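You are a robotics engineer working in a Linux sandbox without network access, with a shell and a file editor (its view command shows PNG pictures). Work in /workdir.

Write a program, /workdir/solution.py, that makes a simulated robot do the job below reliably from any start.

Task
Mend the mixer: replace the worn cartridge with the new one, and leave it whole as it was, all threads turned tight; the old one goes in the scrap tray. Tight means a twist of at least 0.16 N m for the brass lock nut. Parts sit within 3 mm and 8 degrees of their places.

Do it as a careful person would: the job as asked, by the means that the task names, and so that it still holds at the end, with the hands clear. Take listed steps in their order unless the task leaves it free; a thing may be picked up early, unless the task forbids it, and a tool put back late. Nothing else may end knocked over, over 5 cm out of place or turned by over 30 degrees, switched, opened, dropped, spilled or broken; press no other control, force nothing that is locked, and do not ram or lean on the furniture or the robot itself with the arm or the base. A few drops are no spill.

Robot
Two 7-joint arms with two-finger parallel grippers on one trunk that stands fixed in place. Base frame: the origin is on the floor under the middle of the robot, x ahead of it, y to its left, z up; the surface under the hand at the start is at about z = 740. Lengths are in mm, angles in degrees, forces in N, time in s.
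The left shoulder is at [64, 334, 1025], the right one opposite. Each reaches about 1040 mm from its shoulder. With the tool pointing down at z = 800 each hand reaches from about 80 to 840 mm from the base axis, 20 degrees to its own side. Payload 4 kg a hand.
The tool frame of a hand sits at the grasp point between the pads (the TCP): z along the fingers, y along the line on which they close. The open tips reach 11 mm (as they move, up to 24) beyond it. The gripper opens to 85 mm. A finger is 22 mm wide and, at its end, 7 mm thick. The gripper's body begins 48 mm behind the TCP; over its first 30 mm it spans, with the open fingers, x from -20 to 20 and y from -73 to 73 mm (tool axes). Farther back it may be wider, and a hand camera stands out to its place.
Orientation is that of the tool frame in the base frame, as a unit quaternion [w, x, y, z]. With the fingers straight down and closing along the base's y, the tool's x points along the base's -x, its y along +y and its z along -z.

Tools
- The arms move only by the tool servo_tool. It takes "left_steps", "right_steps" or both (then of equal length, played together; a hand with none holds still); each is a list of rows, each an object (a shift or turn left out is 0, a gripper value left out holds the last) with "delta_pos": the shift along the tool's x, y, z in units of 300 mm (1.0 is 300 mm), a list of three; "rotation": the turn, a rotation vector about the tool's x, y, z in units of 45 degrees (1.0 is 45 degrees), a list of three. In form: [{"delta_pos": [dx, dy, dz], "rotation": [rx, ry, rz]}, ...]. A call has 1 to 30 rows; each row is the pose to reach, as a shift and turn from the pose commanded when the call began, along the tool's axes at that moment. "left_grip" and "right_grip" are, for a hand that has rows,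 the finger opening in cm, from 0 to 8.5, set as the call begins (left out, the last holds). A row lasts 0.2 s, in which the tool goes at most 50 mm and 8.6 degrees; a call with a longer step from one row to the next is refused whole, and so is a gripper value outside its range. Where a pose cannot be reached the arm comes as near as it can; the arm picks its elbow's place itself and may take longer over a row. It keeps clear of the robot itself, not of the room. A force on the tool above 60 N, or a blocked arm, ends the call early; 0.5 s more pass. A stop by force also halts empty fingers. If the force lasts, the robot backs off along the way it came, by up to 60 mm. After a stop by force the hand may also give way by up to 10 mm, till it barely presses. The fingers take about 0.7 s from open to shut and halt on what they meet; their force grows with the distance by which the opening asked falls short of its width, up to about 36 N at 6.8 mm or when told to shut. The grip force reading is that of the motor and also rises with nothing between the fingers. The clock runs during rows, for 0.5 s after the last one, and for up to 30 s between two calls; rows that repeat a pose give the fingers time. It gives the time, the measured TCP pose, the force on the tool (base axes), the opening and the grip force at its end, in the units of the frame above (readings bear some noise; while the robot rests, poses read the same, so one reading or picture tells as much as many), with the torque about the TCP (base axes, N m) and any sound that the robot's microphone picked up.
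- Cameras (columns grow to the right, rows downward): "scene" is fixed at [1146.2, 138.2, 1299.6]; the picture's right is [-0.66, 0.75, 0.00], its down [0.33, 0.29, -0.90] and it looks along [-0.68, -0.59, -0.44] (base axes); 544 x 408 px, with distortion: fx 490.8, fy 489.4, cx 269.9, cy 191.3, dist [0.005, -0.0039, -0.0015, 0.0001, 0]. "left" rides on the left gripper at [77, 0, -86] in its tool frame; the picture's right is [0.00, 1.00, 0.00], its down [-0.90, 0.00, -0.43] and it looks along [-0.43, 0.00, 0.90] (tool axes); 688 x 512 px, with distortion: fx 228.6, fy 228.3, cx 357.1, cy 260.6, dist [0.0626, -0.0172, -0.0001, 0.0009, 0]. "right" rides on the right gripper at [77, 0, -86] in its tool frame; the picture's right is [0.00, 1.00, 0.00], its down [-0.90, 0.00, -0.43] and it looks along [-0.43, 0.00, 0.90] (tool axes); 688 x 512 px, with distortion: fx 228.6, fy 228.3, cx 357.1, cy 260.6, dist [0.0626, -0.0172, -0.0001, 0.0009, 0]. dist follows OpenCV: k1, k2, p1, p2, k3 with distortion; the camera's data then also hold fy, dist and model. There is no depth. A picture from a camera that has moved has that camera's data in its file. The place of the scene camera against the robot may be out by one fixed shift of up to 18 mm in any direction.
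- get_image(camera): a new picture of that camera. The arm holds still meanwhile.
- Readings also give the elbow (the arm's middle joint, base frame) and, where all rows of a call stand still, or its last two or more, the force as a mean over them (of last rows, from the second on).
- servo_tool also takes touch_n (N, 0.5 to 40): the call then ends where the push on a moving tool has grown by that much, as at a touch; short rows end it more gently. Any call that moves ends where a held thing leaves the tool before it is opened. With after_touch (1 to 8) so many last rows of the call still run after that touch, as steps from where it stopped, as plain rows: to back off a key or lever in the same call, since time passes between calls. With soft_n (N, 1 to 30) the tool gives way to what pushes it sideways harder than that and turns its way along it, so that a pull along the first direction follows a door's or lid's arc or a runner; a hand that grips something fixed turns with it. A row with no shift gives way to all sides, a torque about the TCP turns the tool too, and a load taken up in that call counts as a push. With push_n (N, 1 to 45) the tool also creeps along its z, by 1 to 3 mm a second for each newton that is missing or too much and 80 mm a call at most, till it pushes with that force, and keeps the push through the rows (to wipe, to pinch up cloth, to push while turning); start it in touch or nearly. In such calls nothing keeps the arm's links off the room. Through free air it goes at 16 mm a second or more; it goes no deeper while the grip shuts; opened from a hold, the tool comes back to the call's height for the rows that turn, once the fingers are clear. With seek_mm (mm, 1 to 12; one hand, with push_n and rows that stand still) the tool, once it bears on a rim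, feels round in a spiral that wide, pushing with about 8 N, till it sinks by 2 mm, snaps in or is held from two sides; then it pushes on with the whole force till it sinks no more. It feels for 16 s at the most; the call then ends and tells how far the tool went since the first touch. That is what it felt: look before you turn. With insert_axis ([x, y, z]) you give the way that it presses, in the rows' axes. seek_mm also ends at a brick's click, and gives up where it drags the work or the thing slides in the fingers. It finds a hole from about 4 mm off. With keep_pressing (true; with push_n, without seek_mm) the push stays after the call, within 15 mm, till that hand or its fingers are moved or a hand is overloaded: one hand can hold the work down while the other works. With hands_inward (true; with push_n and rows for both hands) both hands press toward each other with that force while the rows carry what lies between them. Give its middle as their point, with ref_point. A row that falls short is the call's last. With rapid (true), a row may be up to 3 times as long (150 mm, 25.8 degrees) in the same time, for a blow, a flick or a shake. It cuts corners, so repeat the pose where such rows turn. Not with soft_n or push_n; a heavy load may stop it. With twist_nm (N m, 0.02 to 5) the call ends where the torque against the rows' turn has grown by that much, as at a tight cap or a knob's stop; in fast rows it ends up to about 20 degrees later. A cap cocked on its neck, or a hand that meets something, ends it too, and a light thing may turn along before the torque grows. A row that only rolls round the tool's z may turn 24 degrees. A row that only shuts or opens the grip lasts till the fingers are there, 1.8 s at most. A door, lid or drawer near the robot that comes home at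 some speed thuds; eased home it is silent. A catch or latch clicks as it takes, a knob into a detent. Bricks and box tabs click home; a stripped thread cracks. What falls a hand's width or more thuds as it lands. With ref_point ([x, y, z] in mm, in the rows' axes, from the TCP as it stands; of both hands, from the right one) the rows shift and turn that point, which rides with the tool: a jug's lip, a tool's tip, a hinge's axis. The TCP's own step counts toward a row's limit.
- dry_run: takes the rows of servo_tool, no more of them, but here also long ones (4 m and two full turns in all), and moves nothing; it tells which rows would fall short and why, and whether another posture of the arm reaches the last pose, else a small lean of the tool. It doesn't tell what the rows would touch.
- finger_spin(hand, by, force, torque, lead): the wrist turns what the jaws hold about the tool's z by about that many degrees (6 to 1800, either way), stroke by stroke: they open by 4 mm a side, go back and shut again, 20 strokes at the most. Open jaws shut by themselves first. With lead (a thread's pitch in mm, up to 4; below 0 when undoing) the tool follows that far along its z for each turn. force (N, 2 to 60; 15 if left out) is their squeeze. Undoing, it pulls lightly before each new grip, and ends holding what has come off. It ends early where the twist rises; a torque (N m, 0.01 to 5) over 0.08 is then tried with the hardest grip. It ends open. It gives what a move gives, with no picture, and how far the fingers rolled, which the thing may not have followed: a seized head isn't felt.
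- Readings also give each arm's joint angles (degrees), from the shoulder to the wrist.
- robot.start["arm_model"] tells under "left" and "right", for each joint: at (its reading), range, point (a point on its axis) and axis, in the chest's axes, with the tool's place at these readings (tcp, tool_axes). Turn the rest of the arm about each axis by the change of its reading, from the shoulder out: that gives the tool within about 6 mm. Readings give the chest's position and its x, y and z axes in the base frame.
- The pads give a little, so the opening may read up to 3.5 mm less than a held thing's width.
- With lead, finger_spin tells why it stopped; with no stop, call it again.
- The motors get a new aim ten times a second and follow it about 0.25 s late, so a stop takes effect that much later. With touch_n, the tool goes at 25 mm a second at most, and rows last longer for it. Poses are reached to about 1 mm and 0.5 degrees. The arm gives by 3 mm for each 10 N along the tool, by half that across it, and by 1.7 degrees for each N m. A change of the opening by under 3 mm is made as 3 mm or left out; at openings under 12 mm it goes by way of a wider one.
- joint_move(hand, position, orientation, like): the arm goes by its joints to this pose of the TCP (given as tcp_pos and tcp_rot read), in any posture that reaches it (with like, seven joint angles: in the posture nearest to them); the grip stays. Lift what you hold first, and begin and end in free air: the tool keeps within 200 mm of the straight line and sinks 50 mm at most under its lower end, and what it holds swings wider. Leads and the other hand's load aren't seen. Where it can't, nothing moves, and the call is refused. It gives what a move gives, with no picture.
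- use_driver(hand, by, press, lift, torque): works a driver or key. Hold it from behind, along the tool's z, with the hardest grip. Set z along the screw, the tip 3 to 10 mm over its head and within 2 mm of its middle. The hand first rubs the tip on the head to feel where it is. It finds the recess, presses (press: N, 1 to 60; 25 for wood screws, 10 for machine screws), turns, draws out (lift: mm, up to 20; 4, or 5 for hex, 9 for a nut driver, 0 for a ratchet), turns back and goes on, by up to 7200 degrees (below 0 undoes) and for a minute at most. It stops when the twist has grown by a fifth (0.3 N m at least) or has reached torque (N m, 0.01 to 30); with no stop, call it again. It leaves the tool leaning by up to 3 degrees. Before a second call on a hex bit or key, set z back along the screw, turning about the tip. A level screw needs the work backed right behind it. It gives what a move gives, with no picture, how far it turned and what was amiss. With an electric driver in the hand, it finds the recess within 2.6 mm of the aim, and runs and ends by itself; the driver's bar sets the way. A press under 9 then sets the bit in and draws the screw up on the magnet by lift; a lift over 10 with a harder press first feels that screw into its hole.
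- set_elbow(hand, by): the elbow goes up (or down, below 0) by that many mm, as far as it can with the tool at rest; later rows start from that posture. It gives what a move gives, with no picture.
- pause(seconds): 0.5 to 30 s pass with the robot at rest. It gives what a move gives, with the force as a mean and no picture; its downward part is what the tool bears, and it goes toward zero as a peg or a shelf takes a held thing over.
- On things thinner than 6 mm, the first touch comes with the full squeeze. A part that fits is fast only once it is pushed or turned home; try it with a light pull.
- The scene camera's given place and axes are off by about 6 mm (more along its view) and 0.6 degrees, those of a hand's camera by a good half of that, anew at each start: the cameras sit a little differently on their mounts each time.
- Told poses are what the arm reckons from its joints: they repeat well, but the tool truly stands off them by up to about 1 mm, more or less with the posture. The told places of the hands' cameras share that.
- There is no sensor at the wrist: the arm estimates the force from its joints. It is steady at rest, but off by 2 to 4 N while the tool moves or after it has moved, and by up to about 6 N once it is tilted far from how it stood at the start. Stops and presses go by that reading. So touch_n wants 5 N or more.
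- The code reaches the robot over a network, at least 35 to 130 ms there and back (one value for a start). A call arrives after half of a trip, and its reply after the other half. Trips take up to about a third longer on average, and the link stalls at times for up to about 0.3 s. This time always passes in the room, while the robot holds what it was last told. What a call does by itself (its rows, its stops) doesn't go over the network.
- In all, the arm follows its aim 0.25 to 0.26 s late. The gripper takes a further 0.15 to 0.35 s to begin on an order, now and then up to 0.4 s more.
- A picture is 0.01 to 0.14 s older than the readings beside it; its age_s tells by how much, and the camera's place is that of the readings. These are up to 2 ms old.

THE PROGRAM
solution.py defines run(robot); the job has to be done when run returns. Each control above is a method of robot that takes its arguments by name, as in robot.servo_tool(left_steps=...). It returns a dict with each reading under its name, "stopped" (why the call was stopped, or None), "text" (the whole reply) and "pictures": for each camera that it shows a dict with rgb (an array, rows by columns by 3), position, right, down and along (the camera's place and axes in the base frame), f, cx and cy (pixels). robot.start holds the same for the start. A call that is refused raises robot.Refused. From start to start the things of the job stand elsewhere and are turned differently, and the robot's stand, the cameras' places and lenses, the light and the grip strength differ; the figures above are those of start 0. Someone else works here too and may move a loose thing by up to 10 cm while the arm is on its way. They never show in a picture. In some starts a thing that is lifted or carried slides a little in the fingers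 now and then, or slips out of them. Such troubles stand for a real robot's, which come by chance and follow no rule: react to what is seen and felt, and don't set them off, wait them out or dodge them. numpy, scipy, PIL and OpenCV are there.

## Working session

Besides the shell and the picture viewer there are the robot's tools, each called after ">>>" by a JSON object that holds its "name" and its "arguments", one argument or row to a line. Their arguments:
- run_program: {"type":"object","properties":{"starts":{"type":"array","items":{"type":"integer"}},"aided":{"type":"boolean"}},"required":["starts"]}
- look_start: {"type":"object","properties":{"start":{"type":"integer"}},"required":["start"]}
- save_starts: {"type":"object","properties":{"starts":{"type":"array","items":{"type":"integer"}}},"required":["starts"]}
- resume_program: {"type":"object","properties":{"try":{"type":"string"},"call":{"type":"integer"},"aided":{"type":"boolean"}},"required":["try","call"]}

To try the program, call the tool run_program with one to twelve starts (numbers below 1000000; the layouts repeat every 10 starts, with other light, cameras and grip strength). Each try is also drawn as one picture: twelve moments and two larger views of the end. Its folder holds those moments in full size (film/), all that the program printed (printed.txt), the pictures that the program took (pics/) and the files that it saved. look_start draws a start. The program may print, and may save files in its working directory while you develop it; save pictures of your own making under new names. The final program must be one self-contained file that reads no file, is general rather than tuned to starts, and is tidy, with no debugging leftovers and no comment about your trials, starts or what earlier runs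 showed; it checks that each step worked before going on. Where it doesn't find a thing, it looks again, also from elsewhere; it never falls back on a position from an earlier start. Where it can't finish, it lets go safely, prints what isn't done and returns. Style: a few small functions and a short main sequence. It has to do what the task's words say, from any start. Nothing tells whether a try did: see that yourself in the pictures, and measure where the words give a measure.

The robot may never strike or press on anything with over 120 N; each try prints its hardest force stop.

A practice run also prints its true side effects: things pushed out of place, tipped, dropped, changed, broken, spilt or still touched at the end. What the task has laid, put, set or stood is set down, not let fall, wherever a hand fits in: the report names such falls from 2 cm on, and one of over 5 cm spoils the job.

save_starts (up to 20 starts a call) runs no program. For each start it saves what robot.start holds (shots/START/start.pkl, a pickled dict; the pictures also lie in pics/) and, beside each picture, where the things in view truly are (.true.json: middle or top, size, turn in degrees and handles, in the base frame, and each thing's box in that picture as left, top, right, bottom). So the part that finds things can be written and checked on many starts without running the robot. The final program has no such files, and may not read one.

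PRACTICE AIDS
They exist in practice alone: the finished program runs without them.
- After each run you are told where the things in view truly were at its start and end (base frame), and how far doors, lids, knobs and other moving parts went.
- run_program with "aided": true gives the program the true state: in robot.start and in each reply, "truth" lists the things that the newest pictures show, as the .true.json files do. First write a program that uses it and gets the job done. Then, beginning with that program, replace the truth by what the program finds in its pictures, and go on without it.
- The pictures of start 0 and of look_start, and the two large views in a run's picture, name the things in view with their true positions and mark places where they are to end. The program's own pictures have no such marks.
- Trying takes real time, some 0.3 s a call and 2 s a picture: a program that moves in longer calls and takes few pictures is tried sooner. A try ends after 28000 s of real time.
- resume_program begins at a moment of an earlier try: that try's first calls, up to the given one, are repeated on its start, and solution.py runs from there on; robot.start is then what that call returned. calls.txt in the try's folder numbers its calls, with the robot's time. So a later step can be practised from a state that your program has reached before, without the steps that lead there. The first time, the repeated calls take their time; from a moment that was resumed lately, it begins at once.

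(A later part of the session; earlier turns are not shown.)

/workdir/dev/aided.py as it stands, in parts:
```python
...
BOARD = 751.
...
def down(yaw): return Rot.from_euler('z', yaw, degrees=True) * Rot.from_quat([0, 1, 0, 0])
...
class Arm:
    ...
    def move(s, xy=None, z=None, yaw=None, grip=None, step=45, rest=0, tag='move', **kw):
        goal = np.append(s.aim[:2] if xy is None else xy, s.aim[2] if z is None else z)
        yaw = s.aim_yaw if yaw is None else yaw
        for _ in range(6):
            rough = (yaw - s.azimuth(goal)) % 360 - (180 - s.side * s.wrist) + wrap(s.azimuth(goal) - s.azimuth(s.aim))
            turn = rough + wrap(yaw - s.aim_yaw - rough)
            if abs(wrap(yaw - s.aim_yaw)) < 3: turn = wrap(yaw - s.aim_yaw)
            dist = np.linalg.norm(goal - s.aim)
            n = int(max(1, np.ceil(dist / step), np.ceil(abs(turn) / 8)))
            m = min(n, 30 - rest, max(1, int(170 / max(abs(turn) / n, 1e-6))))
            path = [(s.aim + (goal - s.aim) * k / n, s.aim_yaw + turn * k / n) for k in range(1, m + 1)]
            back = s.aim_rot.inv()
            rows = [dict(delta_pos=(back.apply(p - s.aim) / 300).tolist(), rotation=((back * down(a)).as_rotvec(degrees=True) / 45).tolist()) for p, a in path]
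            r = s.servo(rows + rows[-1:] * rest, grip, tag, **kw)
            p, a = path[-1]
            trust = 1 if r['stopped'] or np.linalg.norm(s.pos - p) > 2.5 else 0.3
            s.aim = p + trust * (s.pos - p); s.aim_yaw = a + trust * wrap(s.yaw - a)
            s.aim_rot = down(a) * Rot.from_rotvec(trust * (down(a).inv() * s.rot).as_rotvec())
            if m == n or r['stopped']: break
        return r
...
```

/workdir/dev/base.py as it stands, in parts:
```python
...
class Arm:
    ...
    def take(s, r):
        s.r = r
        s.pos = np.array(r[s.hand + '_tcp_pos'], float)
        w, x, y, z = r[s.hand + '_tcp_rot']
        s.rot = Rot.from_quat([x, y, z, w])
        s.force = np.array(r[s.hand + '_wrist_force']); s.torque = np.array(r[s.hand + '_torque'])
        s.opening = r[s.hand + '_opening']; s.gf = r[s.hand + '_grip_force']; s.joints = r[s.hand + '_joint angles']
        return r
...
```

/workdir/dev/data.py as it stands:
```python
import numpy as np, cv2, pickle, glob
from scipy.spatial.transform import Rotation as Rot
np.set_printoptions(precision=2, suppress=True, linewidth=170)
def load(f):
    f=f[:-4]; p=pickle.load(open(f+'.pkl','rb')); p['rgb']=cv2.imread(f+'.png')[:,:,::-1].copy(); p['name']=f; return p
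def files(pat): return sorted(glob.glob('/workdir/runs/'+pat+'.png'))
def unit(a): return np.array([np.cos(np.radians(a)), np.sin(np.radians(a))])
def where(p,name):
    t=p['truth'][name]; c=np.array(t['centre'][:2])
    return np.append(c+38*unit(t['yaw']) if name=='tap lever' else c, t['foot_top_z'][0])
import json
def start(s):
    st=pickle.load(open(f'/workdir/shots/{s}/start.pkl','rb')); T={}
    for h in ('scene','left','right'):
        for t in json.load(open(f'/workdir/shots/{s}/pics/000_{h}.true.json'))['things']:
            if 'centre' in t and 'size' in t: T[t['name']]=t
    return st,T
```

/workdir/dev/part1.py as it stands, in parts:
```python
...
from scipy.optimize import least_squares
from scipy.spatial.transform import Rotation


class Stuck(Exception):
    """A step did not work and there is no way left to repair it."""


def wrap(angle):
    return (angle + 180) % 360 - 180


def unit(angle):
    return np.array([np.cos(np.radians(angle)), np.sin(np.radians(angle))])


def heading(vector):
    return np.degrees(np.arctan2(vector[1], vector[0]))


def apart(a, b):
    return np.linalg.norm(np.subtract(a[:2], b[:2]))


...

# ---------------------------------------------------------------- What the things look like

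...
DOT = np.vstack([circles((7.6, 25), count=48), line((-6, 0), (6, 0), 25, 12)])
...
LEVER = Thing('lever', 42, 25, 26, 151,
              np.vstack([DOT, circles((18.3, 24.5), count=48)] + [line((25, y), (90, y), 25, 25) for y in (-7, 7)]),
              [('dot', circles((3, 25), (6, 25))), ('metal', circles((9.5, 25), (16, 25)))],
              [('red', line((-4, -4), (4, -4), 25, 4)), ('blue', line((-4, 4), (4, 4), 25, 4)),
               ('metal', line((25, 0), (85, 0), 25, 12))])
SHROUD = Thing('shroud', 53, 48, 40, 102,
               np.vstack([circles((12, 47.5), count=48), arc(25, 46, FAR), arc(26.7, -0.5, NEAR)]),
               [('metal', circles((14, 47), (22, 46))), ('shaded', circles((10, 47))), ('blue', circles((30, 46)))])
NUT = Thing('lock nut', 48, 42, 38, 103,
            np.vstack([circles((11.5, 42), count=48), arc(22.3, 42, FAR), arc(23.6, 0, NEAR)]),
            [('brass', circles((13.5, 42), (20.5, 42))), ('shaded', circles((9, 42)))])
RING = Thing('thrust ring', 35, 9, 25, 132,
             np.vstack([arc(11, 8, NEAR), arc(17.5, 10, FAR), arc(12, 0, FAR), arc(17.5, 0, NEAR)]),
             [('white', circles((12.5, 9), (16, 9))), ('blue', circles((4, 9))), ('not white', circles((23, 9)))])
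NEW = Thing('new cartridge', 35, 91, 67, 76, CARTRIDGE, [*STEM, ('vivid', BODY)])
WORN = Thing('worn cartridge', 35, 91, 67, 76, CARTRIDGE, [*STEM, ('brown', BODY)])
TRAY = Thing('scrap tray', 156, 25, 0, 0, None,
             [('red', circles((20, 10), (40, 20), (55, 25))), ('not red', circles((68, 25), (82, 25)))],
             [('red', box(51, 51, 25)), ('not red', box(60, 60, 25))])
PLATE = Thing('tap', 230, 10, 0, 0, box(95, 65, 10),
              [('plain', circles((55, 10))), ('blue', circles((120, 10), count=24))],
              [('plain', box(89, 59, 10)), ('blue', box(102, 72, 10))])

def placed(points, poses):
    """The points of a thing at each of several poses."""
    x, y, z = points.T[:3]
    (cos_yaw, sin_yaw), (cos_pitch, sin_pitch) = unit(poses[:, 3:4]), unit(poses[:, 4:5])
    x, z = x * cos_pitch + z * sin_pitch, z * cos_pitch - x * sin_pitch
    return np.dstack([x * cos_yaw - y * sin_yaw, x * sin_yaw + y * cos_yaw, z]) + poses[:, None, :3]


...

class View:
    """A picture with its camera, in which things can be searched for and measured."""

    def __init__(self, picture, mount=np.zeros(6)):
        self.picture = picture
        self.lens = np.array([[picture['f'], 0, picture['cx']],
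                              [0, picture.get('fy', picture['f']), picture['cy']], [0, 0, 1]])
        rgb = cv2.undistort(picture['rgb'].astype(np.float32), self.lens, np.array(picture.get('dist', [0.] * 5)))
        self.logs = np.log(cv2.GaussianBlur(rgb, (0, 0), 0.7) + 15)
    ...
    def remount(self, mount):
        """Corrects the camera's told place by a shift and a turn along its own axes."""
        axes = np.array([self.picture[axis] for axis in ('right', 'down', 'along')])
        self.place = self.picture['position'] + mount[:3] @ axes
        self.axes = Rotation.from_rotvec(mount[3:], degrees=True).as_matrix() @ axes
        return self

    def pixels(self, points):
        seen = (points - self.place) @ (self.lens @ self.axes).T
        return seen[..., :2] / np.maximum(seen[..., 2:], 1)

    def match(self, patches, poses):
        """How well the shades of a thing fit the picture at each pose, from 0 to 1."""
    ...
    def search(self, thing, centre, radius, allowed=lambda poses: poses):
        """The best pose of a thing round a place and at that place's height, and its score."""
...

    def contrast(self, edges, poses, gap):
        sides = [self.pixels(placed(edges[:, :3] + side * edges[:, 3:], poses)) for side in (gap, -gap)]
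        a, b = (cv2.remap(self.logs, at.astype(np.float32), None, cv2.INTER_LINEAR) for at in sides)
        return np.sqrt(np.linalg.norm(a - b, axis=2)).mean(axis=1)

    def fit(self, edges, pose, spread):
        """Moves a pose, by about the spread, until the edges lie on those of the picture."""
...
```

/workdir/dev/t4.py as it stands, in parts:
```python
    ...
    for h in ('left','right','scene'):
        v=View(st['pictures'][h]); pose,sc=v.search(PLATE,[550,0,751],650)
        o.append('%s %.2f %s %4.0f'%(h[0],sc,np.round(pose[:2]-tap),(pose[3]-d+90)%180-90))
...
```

```bash
cd /workdir && python3 - <<'E'
s=open('dev/part1.py').read()
s=s.replace('''class Stuck(Exception):
    """A step did not work and there is no way left to repair it."""
''','''BOARD = 751     # the board's top as expected; a touch on the tap corrects it
TRAVEL = 227    # the TCP's height over the board at which whatever it holds clears the tap
TIPS = 24       # how far the fingertips reach below the TCP
WRIST = 309     # the wrist's height over the TCP
REACH = 726     # from the shoulder to the wrist
TWIST = 32, 328  # the yaws that a wrist allows, counted from the direction in which its arm reaches
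PITCH = 2       # of the lock nut's thread
THREAD = 1440   # how far the lock nut turns between loose and home
TIGHT = 0.3     # the twist that the lock nut is given, in N m


class Stuck(Exception):
    """A step did not work, and there is no way left to make it good."""


class Mishap(Stuck):
    """A step did not work, but it can be tried again."""
''')
s=s.replace("""from scipy.spatial.transform import Rotation


BOARD""","""from scipy.spatial.transform import Rotation

BOARD""")
s=s.replace("""# ---------------------------------------------------------------- What the things look like""","""# ---------------------------------------------------------------- Seeing""")
s=s.replace('''class View:''','''def discs(thing, pose):
    """Upright cylinders [x, y, radius, top] that cover a thing."""
    own = np.array(OUTLINES.get(thing.name, [(0, thing.width / 2, thing.height)]), float)
    return np.c_[pose[:2] + own[:, :1] * unit(pose[3]), own[:, 1], pose[2] + own[:, 2]]


def gaps(ours, theirs):
    """The gap between each of our cylinders and each of theirs."""
    return np.linalg.norm(ours[..., None, :2] - theirs[:, :2], axis=-1) - ours[..., None, 2] - theirs[:, 2]


class View:''')
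s=s.replace('''

def placed(''','''
# Things that are not round, as cylinders: (distance along the thing, radius, height).
OUTLINES = {LEVER.name: [(0, 21, 25), (40, 10, 25), (65, 10, 25), (90, 10, 25)],
            PLATE.name: [(0, 30, 176), (-40, 75, 10), (40, 75, 10), *[(u, 14, 116) for u in range(40, 170, 20)]]}


def placed(''')
open('dev/part1.py','w').write(s)
E
cat > dev/part2.py <<'E'


# ---------------------------------------------------------------- Moving

def pointing_down(yaw):
    return Rotation.from_euler('z', yaw, degrees=True) * Rotation.from_quat([0, 1, 0, 0])


class Arm:
    """One arm, with its fingers kept pointing straight down."""

    def __init__(self, robot, hand):
        self.robot, self.hand, self.side = robot, hand, 1 if hand == 'left' else -1
        self.shoulder = np.add(robot.start['chest position'], robot.start['arm_model'][hand]['point'][1])
        self.mount, self.held, self.told = np.zeros(6), None, ''
        self.read(robot.start)
        self.settle()

    def read(self, reply):
        self.place = np.array(reply[self.hand + '_tcp_pos'])
        self.turn = Rotation.from_quat(np.roll(reply[self.hand + '_tcp_rot'], -1))
        self.yaw = heading(self.turn.apply([-1, 0, 0]))
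        self.opening, self.wrist = reply[self.hand + '_opening'], reply[self.hand + '_joint angles'][6]
        self.told += reply['text']
        return reply

    def settle(self, share=1.0):
        """Draws the commanded pose, which is only reckoned, toward the measured one."""
        if share == 1:
            self.aim, self.aim_turn = self.place, self.turn
        self.aim = self.aim + share * (self.place - self.aim)
        self.aim_turn = self.aim_turn * Rotation.from_rotvec(share * (self.aim_turn.inv() * self.turn).as_rotvec())
        self.aim_yaw = heading(self.aim_turn.apply([-1, 0, 0]))

    def azimuth(self, xy):
        return heading(xy[:2] - self.shoulder[:2])

    def twist(self, yaw, xy):
        return (yaw - self.azimuth(xy)) % 360

    def allows(self, yaw, xy):
        return TWIST[0] <= self.twist(yaw, xy) <= TWIST[1]

    def span(self, z):
        """How far from its shoulder the arm reaches at a height."""
        return np.sqrt(REACH ** 2 - (z + WRIST - self.shoulder[2]) ** 2)

    def reaches(self, xy, z):
        return 280 < apart(xy, self.shoulder) <= self.span(z)

    def within(self, xy, z):
        """The nearest place that the arm reaches at a height."""
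        return self.shoulder[:2] + unit(self.azimuth(xy)) * min(apart(xy, self.shoulder), self.span(z))

    def servo(self, rows, grip=None, **options):
        """Runs rows and tells why they were stopped, if they were."""
        options[self.hand + '_steps'] = rows
        if grip is not None:
            options[self.hand + '_grip'] = min(grip, 85) / 10
        stopped = self.read(self.robot.servo_tool(**options))['stopped']
        if stopped:
            self.settle()
        if self.held and (abs(self.opening - self.held.width) > 4 or 'left the tool' in (stopped or '')):
            self.settle()
            part, self.held = self.held, None
            raise Mishap(f'the {part.name} is not in the fingers')
        return stopped

    def turn_to(self, yaw, xy):
        """The turn to a yaw, the way round that the wrist allows."""
        short = wrap(yaw - self.aim_yaw)
        swing = wrap(self.azimuth(xy) - self.azimuth(self.aim))
        rough = self.twist(yaw, xy) - (180 - self.side * self.wrist) + swing
        return short if abs(short) < 3 and abs(swing) < 10 else rough + wrap(short - rough)

    def move(self, xy=None, z=None, yaw=None, grip=None, step=35, touch=None):
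        """Goes straight to a pose, by one step in each row; tells whether a touch ended the way."""
        goal = np.r_[self.aim[:2] if xy is None else xy[:2], self.aim[2] if z is None else z]
        yaw = self.aim_yaw if yaw is None else yaw
        for _ in range(8):
            turn, way = self.turn_to(yaw, goal), np.linalg.norm(goal - self.aim)
            if way < 0.5 and abs(turn) < 0.5 and grip is None:
                return False
            count = int(np.ceil(max(way / step, abs(turn) / 8, 1)))
            path = np.linspace([*self.aim, self.aim_yaw], [*goal, self.aim_yaw + turn], count + 1)[1:]
            path, back = path[:21 if abs(turn) > 170 else 29], self.aim_turn.inv()
            rows = [{'delta_pos': (back.apply(row[:3] - self.aim) / 300).tolist(),
                     'rotation': ((back * pointing_down(row[3])).as_rotvec(degrees=True) / 45).tolist()} for row in path]
            stopped = self.servo(rows + rows[-1:], grip, **({'touch_n': touch} if touch else {}))
            if stopped and 'left the tool' in stopped:
                continue
            if stopped and touch:
                return True
            missed = np.linalg.norm(self.place - path[-1, :3])
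            self.aim, self.aim_turn = path[-1, :3], pointing_down(path[-1, 3])
            self.settle(1 if stopped or missed > 2.5 else 0.3)
            if stopped or missed > 6:
                break
            if len(path) == count:
                return False
        raise Mishap(f'the {self.hand} hand did not get where it was sent')

    def roll(self, angle, rise=0.0, **options):
        """Turns the hand about its own axis; tells whether that was stopped."""
        shares = np.linspace(0, 1, int(abs(angle) / 24) + 2)[1:]
        stopped = self.servo([{'delta_pos': [0, 0, -rise * share / 300], 'rotation': [0, 0, -angle * share / 45]}
                              for share in shares], **options)
        if not stopped:
            self.aim, self.aim_yaw = self.aim + [0, 0, rise], self.aim_yaw + angle
            self.aim_turn = self.aim_turn * Rotation.from_euler('z', -angle, degrees=True)
        return bool(stopped)

    def feel(self, z):
        """Goes down until it touches; tells how far above the expected height that was."""
        return self.place[2] - z if self.move(z=z - 7, step=4, touch=6.5) else -np.inf

    def grasp(self, part):
        self.held = part
        self.servo([{}], grip=0)

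    def release(self, opening):
        self.held = None
        self.servo([{}], grip=opening)

    def look(self):
        return View(self.read(self.robot.get_image(camera=self.hand))['pictures'][self.hand], self.mount)

    def rest(self, by_joints=False):
        """Goes out of the other arm's way; by its joints, it also takes a posture far from their ends."""
        place, yaw = self.shoulder + [280, 120 * self.side, 85], 100 * self.side
        if not by_joints:
            return self.move(place, place[2], yaw, grip=85)
        posture = [-self.side * self.azimuth(place), 0, 0, 95, 0, 85, self.side * (180 - self.twist(yaw, place))]
        self.read(self.robot.joint_move(hand=self.hand, position=place.tolist(), like=posture,
                                        orientation=np.roll(pointing_down(yaw).as_quat(), 1).tolist()))
        self.settle()

    def outline(self, pose, yaw, opening):
        """Cylinders [x, y, radius, bottom] that cover the hand at a pose."""
        own = np.array([(-77, 0, 32, 60), (0, 0, 45, 48)] + [
            (0, side * y, radius, bottom) for side in (1, -1)
            for y, radius, bottom in ((opening / 2 + 2, 11, -TIPS), (opening / 2 + 12, 14, 0), (53, 22, 25))])
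        return np.c_[pose[:2] + own[:, :1] * unit(yaw) + own[:, 1:2] * unit(yaw + 90), own[:, 2], pose[2] + own[:, 3]]


# ---------------------------------------------------------------- The work place

class Bench:
    """Knows where the tap, the board and the loose things are, and takes the hands to them."""

    def __init__(self, robot):
        self.robot, self.arms = robot, [Arm(robot, 'left'), Arm(robot, 'right')]
        self.arm = self.main = None
        self.floor, self.tap, self.offset, self.board = BOARD, None, np.zeros(2), None
        self.places = {}

    def other(self, arm):
        return self.arms[arm is self.arms[0]]

    def switch(self, arm):
        if self.arm not in (arm, None):
            self.rise()
            self.arm.rest()
        self.arm = arm

    def rise(self):
        z = max(self.floor + TRAVEL, self.arm.aim[2])
        self.arm.move(self.arm.within(self.arm.aim, z), z)

    def travel(self, xy, z, yaw, grip=None):
        """Takes the hand to a pose, over the top of everything unless it is nearly there."""
        arm, high = self.arm, max(z, self.floor + TRAVEL)
        if apart(xy, arm.aim) > 15 or abs(wrap(yaw - arm.aim_yaw)) > 20:
            self.rise()
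            arm.move(arm.within(xy, high), high, yaw, grip)
            grip = None
        arm.move(arm.within(xy, z), z, yaw, grip)

    def survey(self):
        """Finds the tap, the board, the tray and the new cartridge, and chooses the arm that works on the tap."""
        for arm in self.arms:
            arm.rest(by_joints=True)
        views = [View(picture) for picture in self.robot.start['pictures'].values()]
        for x, y in [(450, 250), (450, -250), (550, 0), (400, 550), (400, -550), (None, None)]:
            self.tap, score = max((view.search(PLATE, [550, 0, self.floor], 650) for view in views), key=lambda a: a[1])
            if score > 0.7 and self.overlook():
                break
            if x is None:
                raise Stuck('the tap was not found')
            self.switch(self.arms[y < 0])
            self.arm.move(np.array([x, y]), self.floor + 330, 180)
            views = [self.arm.look()]
        for thing in (TRAY, NEW):
            if thing.name not in self.places:
                self.locate(thing, self.arm)
        self.main = min(self.arms, key=lambda arm: (
            not arm.reaches(self.tap, self.floor + TRAVEL - 10),
            sum(not arm.reaches(pose, self.floor + 136) for pose in self.places.values()), apart(self.tap, arm.shoulder)))

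    def overlook(self):
        """Looks at the whole board from high over the supposed tap; tells whether the tap is there."""
        self.switch(min(self.arms, key=lambda arm: apart(self.tap, arm.shoulder)))
        yaw = min(self.tap[3] + 90, self.tap[3] - 90, key=lambda a: abs(self.arm.twist(a, self.tap) - 180))
        self.travel(self.tap[:2] + 60 * unit(yaw), self.floor + 290, yaw)
        view = self.arm.look()
        lever, score = view.search(LEVER, self.tap[:3] + [0, 0, LEVER.seat], 100)
        plate, plate_score = view.search(PLATE, [*lever[:2], self.floor], 8)
        if min(score, plate_score) < 0.7:
            return False
        self.tap = np.r_[lever[:2], self.floor, lever[3] + wrap(2 * (plate[3] - lever[3])) / 2, 0]
        self.board = view.blue_patch(self.tap)
        for thing in (TRAY, NEW):
            self.spot(view, thing, self.tap, 520)
        return True

    def margin(self, points):
        """How far points lie inside the board's edge."""
        centre, size, yaw = self.board
        offsets = (points[..., :2] - centre) @ np.c_[unit(yaw), unit(yaw + 90)]
        return np.min(np.divide(size, 2) - np.abs(offsets), axis=-1)

    def stance(self):
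        """The yaw at which the hand works on the tap."""
        return self.tap[3] + (0 if self.main.allows(self.tap[3], self.tap) else 180)

    def calibrate(self):
        """Feels the tap's height, and finds how the camera sits on its mount from views of the lever's dot."""
        self.switch(self.main)
        arm = self.main
        self.travel(self.tap, self.floor + TRAVEL, self.stance())
        arm.move(self.see_lever(arm.look()), grip=0)
        error = arm.feel(self.floor + LEVER.seat + LEVER.height + TIPS)
        if not np.isfinite(error):
            raise Stuck('the top of the tap was not felt')
        self.floor += error
        for pose in (self.tap, *self.places.values()):
            pose[2] = self.floor
        arm.move(z=self.floor + TRAVEL - 20)
        views, dots, inward = [], [], arm.azimuth(self.tap) + 180
        for twist, side, shift in ((70, 0, 0), (250, 0, 0), (250, 70, 50), (160, -70, 50), (70, 70, 50)):
            arm.move(self.tap[:2] + shift * unit(inward + side), self.floor + TRAVEL - 20, inward + 180 + twist, grip=85)
            views.append(arm.look())
            dots.append(views[-1].pixels(self.see_lever(views[-1], DOT)[:3] + [0, 0, LEVER.height]))

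        def misses(guess):
            dot = np.r_[guess[6:], self.floor + LEVER.seat + LEVER.height]
            off = [view.remount(guess[:6]).pixels(dot) - seen for view, seen in zip(views, dots)]
            return np.r_[np.ravel(off) / 0.5, guess[:6] / [3, 3, 6, 0.35, 0.35, 0.35]]
        best = least_squares(misses, np.r_[arm.mount, self.tap[:2]])
        if np.abs(best.fun).max() > 5:
            raise Stuck('the views of the tap do not agree')
        arm.mount, self.tap[:2] = best.x[:6], best.x[6:]

    def see_lever(self, view, edges=LEVER.edges):
        """The pose of the lever on the tap."""
        pose, score = view.search(LEVER, self.tap[:3] + [0, 0, LEVER.seat], 30)
        if score < 0.7:
            raise Mishap('the lever is not seen on the tap')
        return view.fit(edges, pose, [1.5, 1.5, 0, 3, 0])

    def view_tap(self, grip=None):
        """Looks at the tap from over its axis, and follows its foot plate if that has moved."""
        for _ in range(5):
            self.travel(self.tap, self.floor + TRAVEL, self.stance(), grip)
            view = self.arm.look()
            axes = np.array([unit(self.tap[3]), unit(self.tap[3] + 90)])
            plate = view.fit(PLATE.edges, self.tap - np.r_[self.offset @ axes, 0, 0, 0], [1.5, 1.5, 0, 1.5, 0])
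            if view.match(PLATE.marks, plate[None])[0] < 0.7:
                plate = view.search(PLATE, self.tap, 150)[0]
                plate[3] = self.tap[3] + wrap(2 * (plate[3] - self.tap[3])) / 2
                plate = view.fit(PLATE.edges, plate, [3, 3, 0, 2, 0])
            before, self.tap = self.tap, plate + np.r_[self.offset @ axes, 0, 0, 0]
            if apart(before, self.tap) < 3 and abs(before[3] - plate[3]) < 4:
                return view
        raise Stuck('the tap is not seen clearly')

    def true_up(self, pose):
        """Takes the middle of a part on the tap as the tap's axis from now on."""
        self.offset = self.offset + np.array([unit(self.tap[3]), unit(self.tap[3] + 90)]) @ (pose[:2] - self.tap[:2])
        self.tap[:2] = pose[:2]

    def on_tap(self, view, part):
        """Whether a part is seen in its place on the tap."""
        pose = self.tap + [0, 0, part.seat, 0, 0]
        if part is LEVER:
            return view.search(LEVER, pose, 4)[1] > 0.8
        return view.match(part.rings[:1], pose[None])[0] > 0.6

    def spot(self, view, thing, centre, radius, shunned=()):
        """Searches a view for a thing on the board, notes where it seems to be, and returns its score."""
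        def allowed(poses):
            away = [np.linalg.norm(poses[:, :2] - place[:2], axis=1) > 35 for place in (self.tap, *shunned)]
            return poses[np.all([self.margin(poses) > -25, *away], axis=0)]
        pose, score = view.search(thing, [*centre[:2], self.places.get(thing.name, self.tap)[2]], radius, allowed)
        if score > (0.25 if thing is NEW else 0.6):
            self.places[thing.name] = pose
        else:
            self.places.pop(thing.name, None)
        return score

    def obstacles(self, but):
        others = [discs(thing, self.places[thing.name]) for thing in LOOSE if thing.name in self.places and thing is not but]
        return np.vstack([discs(PLATE, self.tap), *others])

    def clear_yaw(self, part, pose):
        """The yaw that leaves the hand most room when it holds a part at a pose."""
        arm, things = self.arm, self.obstacles(but=part)

        def worth(yaw):
            hand = arm.outline(pose[:3] + [0, 0, part.hold], yaw, part.width + 20)
            room = gaps(hand, things)[hand[:, 3:] < things[:, 3] + 8].min(initial=20)
            askew = abs(wrap(2 * (yaw - self.tap[3]))) / 2
            return room - askew / 15 - abs(arm.turn_to(yaw, pose)) / 100
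        yaws = pose[3] + np.r_[-30:31:15, 150:211:15] if part is LEVER else self.tap[3] + np.arange(0, 360, 15)
        return max((yaw for yaw in yaws if arm.allows(yaw, pose)), key=worth)

    def free_spot(self, part, yaw, shared=False, shunned=()):
        """A pose on the board near the tap with room for a part and the hand; if shared, for either hand."""
        steps = np.arange(-450, 451, 10)
        spots = self.tap[:2] + np.array(np.meshgrid(steps, steps)).reshape(2, -1).T
        ours = discs(part, np.array([0, 0, 0, yaw])) + np.c_[spots, 0 * spots][:, None]
        things = np.vstack([self.obstacles(but=part), *[discs(part, pose) for pose in shunned]])
        lack = (np.where(things[:, 3] > self.floor + 60, 75, 30) - gaps(ours, things)).max(axis=(1, 2)).clip(0)
        ours_reaches, other_reaches = (np.array([arm.reaches(spot, self.floor + TRAVEL) for spot in spots])
                                       for arm in (self.arm, self.other(self.arm)))
        fits = ((self.margin(ours) - ours[..., 2]).min(axis=1) > 12) & (lack < 20) & ours_reaches & (other_reaches | (not shared))
        if not fits.any():
            raise Stuck(f'there is no room for the {part.name}')
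        cost = np.linalg.norm(spots - self.tap[:2], axis=1) + 15 * lack + 60 * other_reaches
        return np.r_[spots[fits][cost[fits].argmin()], self.floor, yaw, 0]

    def hover(self, thing, arm):
        """Takes a hand over a thing's last known place: the given hand if it reaches, else the other."""
        pose, held = self.places[thing.name], self.arm.held
        z = pose[2] + thing.height + (held.hold + 28 if held else 45)
        arm = arm if arm.reaches(pose, z) else self.other(arm)
        if not arm.reaches(pose, z):
            return False
        self.use(arm)
        part = thing if thing is not TRAY else WORN
        self.travel(pose, z, self.clear_yaw(part, pose), None if held else part.width + 22)
        return True

    def locate(self, thing, arm):
        """Finds a thing on the board and makes sure of it from close by; ends with a hand over it."""
        centre, size, yaw = self.board
        stations = [centre + share * max(size) * unit(yaw + 90 * (size[1] > size[0])) for share in (0, -0.3, 0.3)]
        shunned = []
        for station, turn in [(station, turn) for turn in (90, 0, 180) for station in stations] + [(None, None)]:
            for _ in range(4):
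                if thing.name not in self.places or not self.hover(thing, arm):
                    break
                view, guess = self.arm.look(), self.places[thing.name]
                if self.confirm(view, thing, guess):
                    return self.places[thing.name]
                if thing.name in self.places and apart(self.places[thing.name], guess) < 12:
                    shunned.append(guess)
                    self.spot(view, thing, guess, 150, shunned)
            if station is None:
                raise Stuck(f'the {thing.name} was not found standing on the board within reach')
            if not self.arm.held and not self.arm.reaches(station, self.floor + TRAVEL):
                self.switch(min(self.arms, key=lambda one: apart(one.shoulder, station)))
            self.travel(station, self.floor + TRAVEL + 20, self.tap[3] + (turn if self.arm.allows(self.tap[3] + turn, station) else 90))
            self.spot(self.arm.look(), thing, station, 450, shunned)

    def confirm(self, view, thing, guess):
        """Whether a thing stands right under the hand; its place is noted either way."""
        score = self.spot(view, thing, guess, 150)
        if score < 0.6 or apart(self.places[thing.name], guess) > 12:
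            return False
        if thing.edges is None:
            return True
        pose = self.places[thing.name] = view.fit(thing.edges, self.places[thing.name], [2, 2, 0, 2 * (thing is LEVER), 0])
        return view.contrast(thing.edges, pose[None], 1)[0] > 0.6

    def pick(self, part, arm):
        """Picks a part off the board."""
        pose = self.locate(part, arm)
        self.travel(pose, self.arm.aim[2], self.clear_yaw(part, pose))
        if self.arm.move(z=pose[2] + part.hold, step=5, touch=10):
            raise Mishap(f'the fingers met something on their way to the {part.name}')
        self.arm.grasp(part)
        self.arm.move(z=self.arm.aim[2] + 30, step=10)
        self.lever_turn = pose[3] - self.arm.yaw
        del self.places[part.name]

    def set_down(self, pose, yaw):
        """Stands the held part at a pose, and lets go only once it is borne; tells whether it was."""
        arm, part = self.arm, self.arm.held
        self.travel(pose, pose[2] + part.hold + 30, yaw)
        if not -7 < arm.feel(pose[2] + part.hold) < 18:
            return False
        self.places[part.name] = pose
        arm.release(part.width + 20)
        arm.move(z=pose[2] + part.height + 45, step=25)
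        return True

    def park(self, shared=False):
        """Sets the held part down on a free spot of the board."""
        part, shunned = self.arm.held, []
        for _ in range(3):
            pose = self.free_spot(part, self.tap[3], shared, shunned)
            yaw = self.tap[3] - self.lever_turn if part is LEVER else self.clear_yaw(part, pose)
            if self.set_down(pose, yaw):
                return self.locate(part, self.arm)
            shunned.append(pose)
        raise Stuck(f'the {part.name} could not be set down')

    def use(self, arm):
        """Changes to an arm; a held part is passed on by way of the board."""
        part = self.arm.held
        if part and arm is not self.arm:
            self.park(shared=True)
            self.pick(part, arm)
        self.switch(arm)


# ---------------------------------------------------------------- The steps of the job

def restart_stroke(bench, twist):
    """Lets go of the lock nut, turns the wrist back and grips again."""
    arm = bench.arm
    arm.release(NUT.width + 10)
    arm.move(bench.tap)
    arm.roll(twist - arm.twist(arm.aim_yaw, arm.aim))
    arm.grasp(NUT)


def unscrew(bench, left):
    """Undoes the lock nut, which has about so far to go, until it follows a light pull."""
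    arm, stroke = bench.arm, TWIST[1] - TWIST[0]
    for _ in range(12):
        restart_stroke(bench, TWIST[0])
        arm.roll(stroke, PITCH * stroke / 360)
        left -= stroke
        z = arm.aim[2]
        if left < 0 and not arm.move(z=z + 10, step=2, touch=8):
            return
        arm.move(z=z)
    raise Stuck('the lock nut does not come off')


def screw_home(bench):
    """Runs the lock nut down in long strokes, then tightens it by feel."""
    arm, left = bench.arm, THREAD - 150
    while left > 0:
        stroke = min(arm.twist(arm.aim_yaw, arm.aim) - TWIST[0], left)
        if arm.roll(-stroke, -PITCH * stroke / 360, twist_nm=0.5) and left > THREAD / 2:
            unscrew(bench, THREAD - left)
            raise Mishap('the lock nut did not take its thread')
        left -= stroke
        if left > 0:
            restart_stroke(bench, TWIST[1])
    arm.held = None
    for _ in range(4):
        reply = arm.read(bench.robot.finger_spin(hand=arm.hand, by=900, lead=PITCH, force=20, torque=TIGHT))
        arm.settle()
        if 'torque asked' in (reply['stopped'] or '') and reply.get('fingers rolled', 0) < 20:
            return
    raise Stuck('the lock nut does not get tight')


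def press_shroud(bench):
    """Presses on the shroud's top with the fingertips until it snaps in."""
    arm, top = bench.arm, bench.floor + SHROUD.seat + SHROUD.height + TIPS
    for force in (32, 38, 44):
        if 'snap' in arm.told:
            return
        arm.move(bench.tap, top + 30, step=20)
        arm.move(grip=28)
        arm.move(z=top + 8)
        if abs(arm.feel(top)) > 5:
            raise Mishap('the shroud is not felt in its place')
        arm.servo([{}] * 10, push_n=force)
        arm.settle()
    if 'snap' not in arm.told:
        raise Stuck('the shroud does not snap in')


def lift_off(bench, part):
    """Takes a part off the tap; tells whether it was there."""
    bench.switch(bench.main)
    arm, view = bench.arm, bench.view_tap(part.width + 20)
    if not bench.on_tap(view, part):
        return False
    if part is LEVER:
        bench.lever_turn = bench.see_lever(view)[3] - arm.yaw
    if part is SHROUD:
        bench.true_up(view.fit(part.edges, np.r_[bench.tap[:2], bench.floor + part.seat, arm.yaw, 0], [1.5, 1.5, 0, 0, 0]))
    arm.move(bench.tap, bench.floor + TRAVEL - 20)
    if arm.move(z=bench.floor + part.seat + part.hold, step=5, touch=10):
        raise Mishap(f'the fingers met something on their way to the {part.name}')
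    if part is NUT:
        unscrew(bench, THREAD)
    else:
        arm.grasp(part)
    arm.move(bench.tap, bench.floor + TRAVEL, step=10)
    return True


def take(bench, part):
    """Gets a part into a hand, from the tap or from the board."""
    if not bench.arm.held and (part.name in bench.places or not lift_off(bench, part)):
        bench.pick(part, bench.main)


def take_off(bench, part):
    take(bench, part)
    bench.park()


def scrap(bench, part):
    take(bench, part)
    for _ in range(3):
        pose = bench.locate(TRAY, bench.arm) + [0, 0, 4, 0, 0]
        if bench.set_down(pose, bench.arm.aim_yaw):
            break
    if bench.arm.held or apart(bench.locate(part, bench.arm), pose) > 30:
        raise Mishap(f'the {part.name} is not in the tray')


def put_on(bench, part):
    """Puts a part in its place on the tap and makes it fast."""
    take(bench, part)
    bench.use(bench.main)
    arm, view = bench.arm, bench.view_tap()
    guess = np.r_[arm.place - [0, 0, part.hold + 2], arm.yaw + (bench.lever_turn if part is LEVER else 0), 0]
    held = view.fit(part.edges, guess, [1.5, 1.5, 3, 2 * (part is LEVER), 1.5 * (part is not LEVER)])
    offset, turn = held[:3] - arm.place, wrap(bench.tap[3] + bench.lever_set - held[3]) if part is LEVER else 0
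    if view.contrast(part.edges, held[None], 1)[0] < 0.6 or abs(held[4]) > 4 or apart(held, arm.place) > 6:
        bench.park()
        raise Mishap(f'the {part.name} sat badly in the fingers')
    offset = Rotation.from_euler('z', turn, degrees=True).apply(offset)
    arm.move(bench.tap[:2] - offset[:2], yaw=arm.yaw + turn)
    arm.told = ''
    error = arm.feel(bench.floor + part.seat - offset[2] + (PITCH * THREAD / 360 if part is NUT else 0))
    if abs(error) > 3.5:
        raise Mishap(f'the {part.name} did not go to its seat')
    if part is NUT:
        screw_home(bench)
    else:
        arm.release(part.width + 20)
    if part is SHROUD:
        press_shroud(bench)
    arm.move(z=bench.floor + TRAVEL, step=25)
    view = bench.view_tap(85)
    if not bench.on_tap(view, part):
        raise Mishap(f'the {part.name} is not seen in its place')
    if part is LEVER and abs(wrap(bench.see_lever(view)[3] - bench.tap[3] - bench.lever_set)) > 4:
        raise Mishap('the lever is not turned as it was')


def prepare(bench, _):
    bench.survey()
    bench.calibrate()
    lever = bench.see_lever(bench.view_tap())
    bench.true_up(lever)
    bench.lever_set = lever[3] - bench.tap[3]


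def attempt(bench, step, part):
    """Does a step, again after each mishap."""
    for tries_left in range(5, -1, -1):
        try:
            return step(bench, part)
        except Mishap as mishap:
            if not tries_left:
                raise
            print(f'Trying again: {mishap}.')
            if not bench.arm.held:
                bench.arm.release(max(bench.arm.opening, part.width + 20))
            bench.arm.move(z=min(bench.arm.aim[2] + 60, bench.floor + TRAVEL), step=10)


def withdraw(bench):
    """Sets down what is still held and takes the hand away."""
    if bench.arm and bench.arm.held:
        bench.park()
    bench.switch(bench.other(bench.arm))


def run(robot):
    bench = Bench(robot)
    steps = [(prepare, PLATE), *[(take_off, part) for part in (LEVER, SHROUD, NUT, RING)], (scrap, WORN),
             *[(put_on, part) for part in (NEW, RING, NUT, SHROUD, LEVER)]]
    try:
        while steps:
            attempt(bench, *steps[0])
            steps.pop(0)
        print('The mixer is mended.')
    except (Stuck, robot.Refused) as reason:
        print(f'Stopped: {reason}. Not done:', ', '.join(f'{step.__name__} {part.name}' for step, part in steps))
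    try:
        withdraw(bench)
    except (Stuck, robot.Refused) as reason:
        print(f'The hand could not withdraw: {reason}.')
E
python3 - <<'E'
s=open('/workdir/dev/part1.py').read()
s=s.replace('''
# Things that are not round''','''LOOSE = LEVER, SHROUD, NUT, RING, NEW, WORN, TRAY

# Things that are not round''')
s=s.replace('''    def contrast(self''','''    def blue_patch(self, centre):
        """The rectangle (middle, size, yaw) round the broad blue area about a place."""
        steps = np.arange(-640, 641, 5)
        poses = np.array(np.meshgrid(centre[0] + steps, centre[1] + steps, centre[2], 0, 0)).reshape(5, -1).T
        blue = self.match([('blue', np.zeros((1, 3)))], poses).reshape(len(steps), -1) > 0.5
        broad = cv2.morphologyEx(blue.astype(np.uint8), cv2.MORPH_OPEN, cv2.getStructuringElement(cv2.MORPH_ELLIPSE, (17, 17)))
        if not broad.any():
            raise Stuck('the board was not found')
        return cv2.minAreaRect(poses[broad.ravel() > 0, :2].astype(np.float32))

    def contrast(self''')
open('/workdir/dev/part1.py','w').write(s)
E
cat > dev/t8.py <<'E'
import sys,time; sys.path.insert(0,'/workdir/dev')
from data import *; from part1 import *
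CAL=pickle.load(open('/workdir/dev/cal.pkl','rb'))
N={'tap lever':LEVER,'chrome shroud':SHROUD,'brass lock nut':NUT,'thrust ring':RING,'new cartridge':NEW,'worn cartridge':WORN}
for run in CAL:
    err,tap,z=CAL[run]; p=load(files(run+'/v001*')[0]); v=View(p); d=p['truth']['tap lever']['yaw']+180
    c,size,yaw=v.blue_patch(np.r_[tap,751]); print(run,(c-tap)@np.c_[unit(d),unit(d+90)],np.array(size),round(yaw-d,1), [ (np.round(a[:2]-where(p,n)[:2]),round(b,2)) for n,t in (('new cartridge',NEW),('scrap tray',TRAY)) for a,b in [v.search(t,np.r_[tap,751],350)]], v.search(LEVER,np.r_[tap,902],100)[1], v.search(PLATE,np.r_[tap,751],8))
    for f in files(run+'/v*_mounted')+files(run+'/v*_on')+files(run+'/v*_over_tap'):
        if run=='016_start12' and int(f.split('/v')[-1][:3])>32 or run not in('016_start5','016_start9'): continue
        v=View(load(f),err); T=np.r_[tap,z-176,d,0]
        print('   ',f.split('/')[-1][5:-4].ljust(26),' '.join('%s %.2f'%(t.name[:4],v.search(t,T+[0,0,t.seat,0,0],4)[1] if t is LEVER else v.match(t.rings[:1],(T+[0,0,t.seat,0,0])[None])[0]) for t in N.values()),'plate %.2f'%v.match(PLATE.marks,T[None])[0], 'off8 %.2f'%v.match(PLATE.marks,(T+[*(12*unit(d)),0,0,0])[None])[0], 'c %.2f %.2f'%(v.contrast(PLATE.edges,T[None],1.5)[0],v.contrast(PLATE.edges,(T+[*(12*unit(d)),0,0,0])[None],1.5)[0]))
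E
python3 dev/t8.py
```

```text
016_start5 [30. 45.] [830. 280.] 0.0 [(array([-1., -1.]), np.float64(0.6)), (array([ 2., -1.]), np.float64(0.9))] 0.9953498059230981 (array([619.17,  79.97, 751.  ,  90.  ,   0.  ]), np.float64(0.9095436447941623))
    tap_lever_mounted          leve 1.00 shro 0.63 lock 0.00 thru 0.12 new  0.00 worn 0.00 plate 0.90 off8 0.72 c 0.45 0.34
    chrome_shroud_mounted      leve 0.00 shro 0.91 lock 0.08 thru 0.07 new  1.00 worn 1.00 plate 0.85 off8 0.76 c 0.48 0.36
    brass_lock_nut_mounted     leve 0.00 shro 0.06 lock 0.99 thru 0.00 new  1.00 worn 1.00 plate 0.81 off8 0.71 c 0.47 0.37
    thrust_ring_mounted        leve 0.14 shro 0.51 lock 0.03 thru 0.61 new  0.92 worn 0.92 plate 0.94 off8 0.74 c 0.50 0.33
    worn_cartridge_mounted     leve 0.13 shro 0.19 lock 0.09 thru 0.03 new  0.87 worn 0.87 plate 0.94 off8 0.73 c 0.48 0.32
    new_cartridge_on           leve 0.20 shro 0.15 lock 0.03 thru 0.03 new  0.87 worn 0.87 plate 0.94 off8 0.74 c 0.50 0.32
    thrust_ring_on             leve 0.13 shro 0.54 lock 0.04 thru 0.60 new  0.94 worn 0.94 plate 0.94 off8 0.74 c 0.49 0.34
    brass_lock_nut_on          leve 0.13 shro 0.07 lock 0.86 thru 0.00 new  1.00 worn 1.00 plate 0.82 off8 0.72 c 0.48 0.37
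    chrome_shroud_on           leve 0.00 shro 0.87 lock 0.04 thru 0.03 new  0.99 worn 0.99 plate 0.88 off8 0.76 c 0.48 0.35
    tap_lever_on               leve 1.00 shro 0.63 lock 0.00 thru 0.09 new  0.00 worn 0.00 plate 0.90 off8 0.73 c 0.45 0.33
    new_cartridge_over_tap     leve 0.00 shro 0.11 lock 0.00 thru 0.00 new  0.00 worn 0.00 plate 0.86 off8 0.74 c 0.47 0.36
    thrust_ring_over_tap       leve 0.08 shro 0.42 lock 0.03 thru 0.37 new  0.17 worn 0.17 plate 0.87 off8 0.72 c 0.46 0.40
    brass_lock_nut_over_tap    leve 0.00 shro 0.28 lock 0.51 thru 0.15 new  1.00 worn 1.00 plate 0.77 off8 0.65 c 0.41 0.32
    chrome_shroud_over_tap     leve 0.19 shro 0.35 lock 0.17 thru 0.00 new  0.00 worn 0.00 plate 0.80 off8 0.67 c 0.42 0.32
    tap_lever_over_tap         leve 0.00 shro 0.58 lock 0.01 thru 0.11 new  0.00 worn 0.00 plate 0.80 off8 0.67 c 0.48 0.34
016_start9 [31.82 40.66] [820.24 279.31] 0.0 [(array([ 76., 293.]), np.float64(0.0)), (array([9., 1.]), np.float64(0.95))] 0.9976190707915222 (array([ 680.38, -346.51,  751.  ,   45.  ,    0.  ]), np.float64(0.9136437572908158))
    tap_lever_mounted          leve 1.00 shro 0.65 lock 0.00 thru 0.05 new  0.00 worn 0.00 plate 0.91 off8 0.72 c 0.45 0.32
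    chrome_shroud_mounted      leve 0.12 shro 0.88 lock 0.07 thru 0.01 new  1.00 worn 1.00 plate 0.87 off8 0.77 c 0.48 0.35
    brass_lock_nut_mounted     leve 0.20 shro 0.05 lock 0.98 thru 0.00 new  1.00 worn 1.00 plate 0.82 off8 0.73 c 0.47 0.38
    thrust_ring_mounted        leve 0.28 shro 0.55 lock 0.03 thru 0.58 new  0.92 worn 0.92 plate 0.94 off8 0.74 c 0.51 0.33
    worn_cartridge_mounted     leve 0.23 shro 0.18 lock 0.03 thru 0.00 new  0.95 worn 0.95 plate 0.94 off8 0.75 c 0.51 0.33
    new_cartridge_on           leve 0.19 shro 0.14 lock 0.03 thru 0.00 new  0.87 worn 0.87 plate 0.93 off8 0.75 c 0.51 0.33
    thrust_ring_on             leve 0.23 shro 0.51 lock 0.03 thru 0.62 new  0.92 worn 0.92 plate 0.95 off8 0.75 c 0.51 0.34
    brass_lock_nut_on          leve 0.18 shro 0.04 lock 0.94 thru 0.00 new  1.00 worn 1.00 plate 0.83 off8 0.72 c 0.49 0.39
    chrome_shroud_on           leve 0.16 shro 0.89 lock 0.03 thru 0.03 new  0.99 worn 0.99 plate 0.87 off8 0.78 c 0.49 0.35
    tap_lever_on               leve 1.00 shro 0.62 lock 0.00 thru 0.06 new  0.00 worn 0.00 plate 0.91 off8 0.73 c 0.46 0.32
    new_cartridge_over_tap     leve 0.00 shro 0.11 lock 0.00 thru 0.00 new  0.00 worn 0.00 plate 0.86 off8 0.73 c 0.47 0.36
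    thrust_ring_over_tap       leve 0.27 shro 0.39 lock 0.02 thru 0.36 new  0.02 worn 0.02 plate 0.87 off8 0.72 c 0.49 0.37
    brass_lock_nut_over_tap    leve 0.00 shro 0.15 lock 0.44 thru 0.15 new  1.00 worn 1.00 plate 0.85 off8 0.64 c 0.43 0.29
    chrome_shroud_over_tap     leve 0.00 shro 0.43 lock 0.16 thru 0.00 new  0.00 worn 0.00 plate 0.85 off8 0.69 c 0.45 0.39
    tap_lever_over_tap         leve 0.39 shro 0.60 lock 0.00 thru 0.10 new  0.00 worn 0.00 plate 0.81 off8 0.68 c 0.45 0.42
016_start12 [90.  47.5] [680. 275.] 0.0 [(array([1., 9.]), np.float64(0.72)), (array([-3., 12.]), np.float64(0.94))] 0.9905973682498157 (array([512.46, 179.42, 751.  ,  90.  ,   0.  ]), np.float64(0.9092144993062025))
016_start7 [30.  42.5] [285. 840.] -90.0 [(array([3., 0.]), np.float64(0.34)), (array([2., 9.]), np.float64(0.89))] 0.984331931094161 (array([621.61,  80.86, 751.  ,  90.  ,   0.  ]), np.float64(0.9126426627939992))
014_start0 [26.52 42.43] [816.71 282.84] 0.0 [(array([ 6., -2.]), np.float64(0.38)), (array([ 9., -2.]), np.float64(0.89))] 0.9957243438701653 (array([ 672.88, -347.47,  751.  ,   45.  ,    0.  ]), np.float64(0.9117040025749542))
014_start8 [27.5 42.5] [835. 285.] 0.0 [(array([ 5., -1.]), np.float64(0.63)), (array([11.,  5.]), np.float64(0.88))] 0.9899354577064514 (array([720.78, 180.69, 751.  ,  90.  ,   0.  ]), np.float64(0.9097137662941712))
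```

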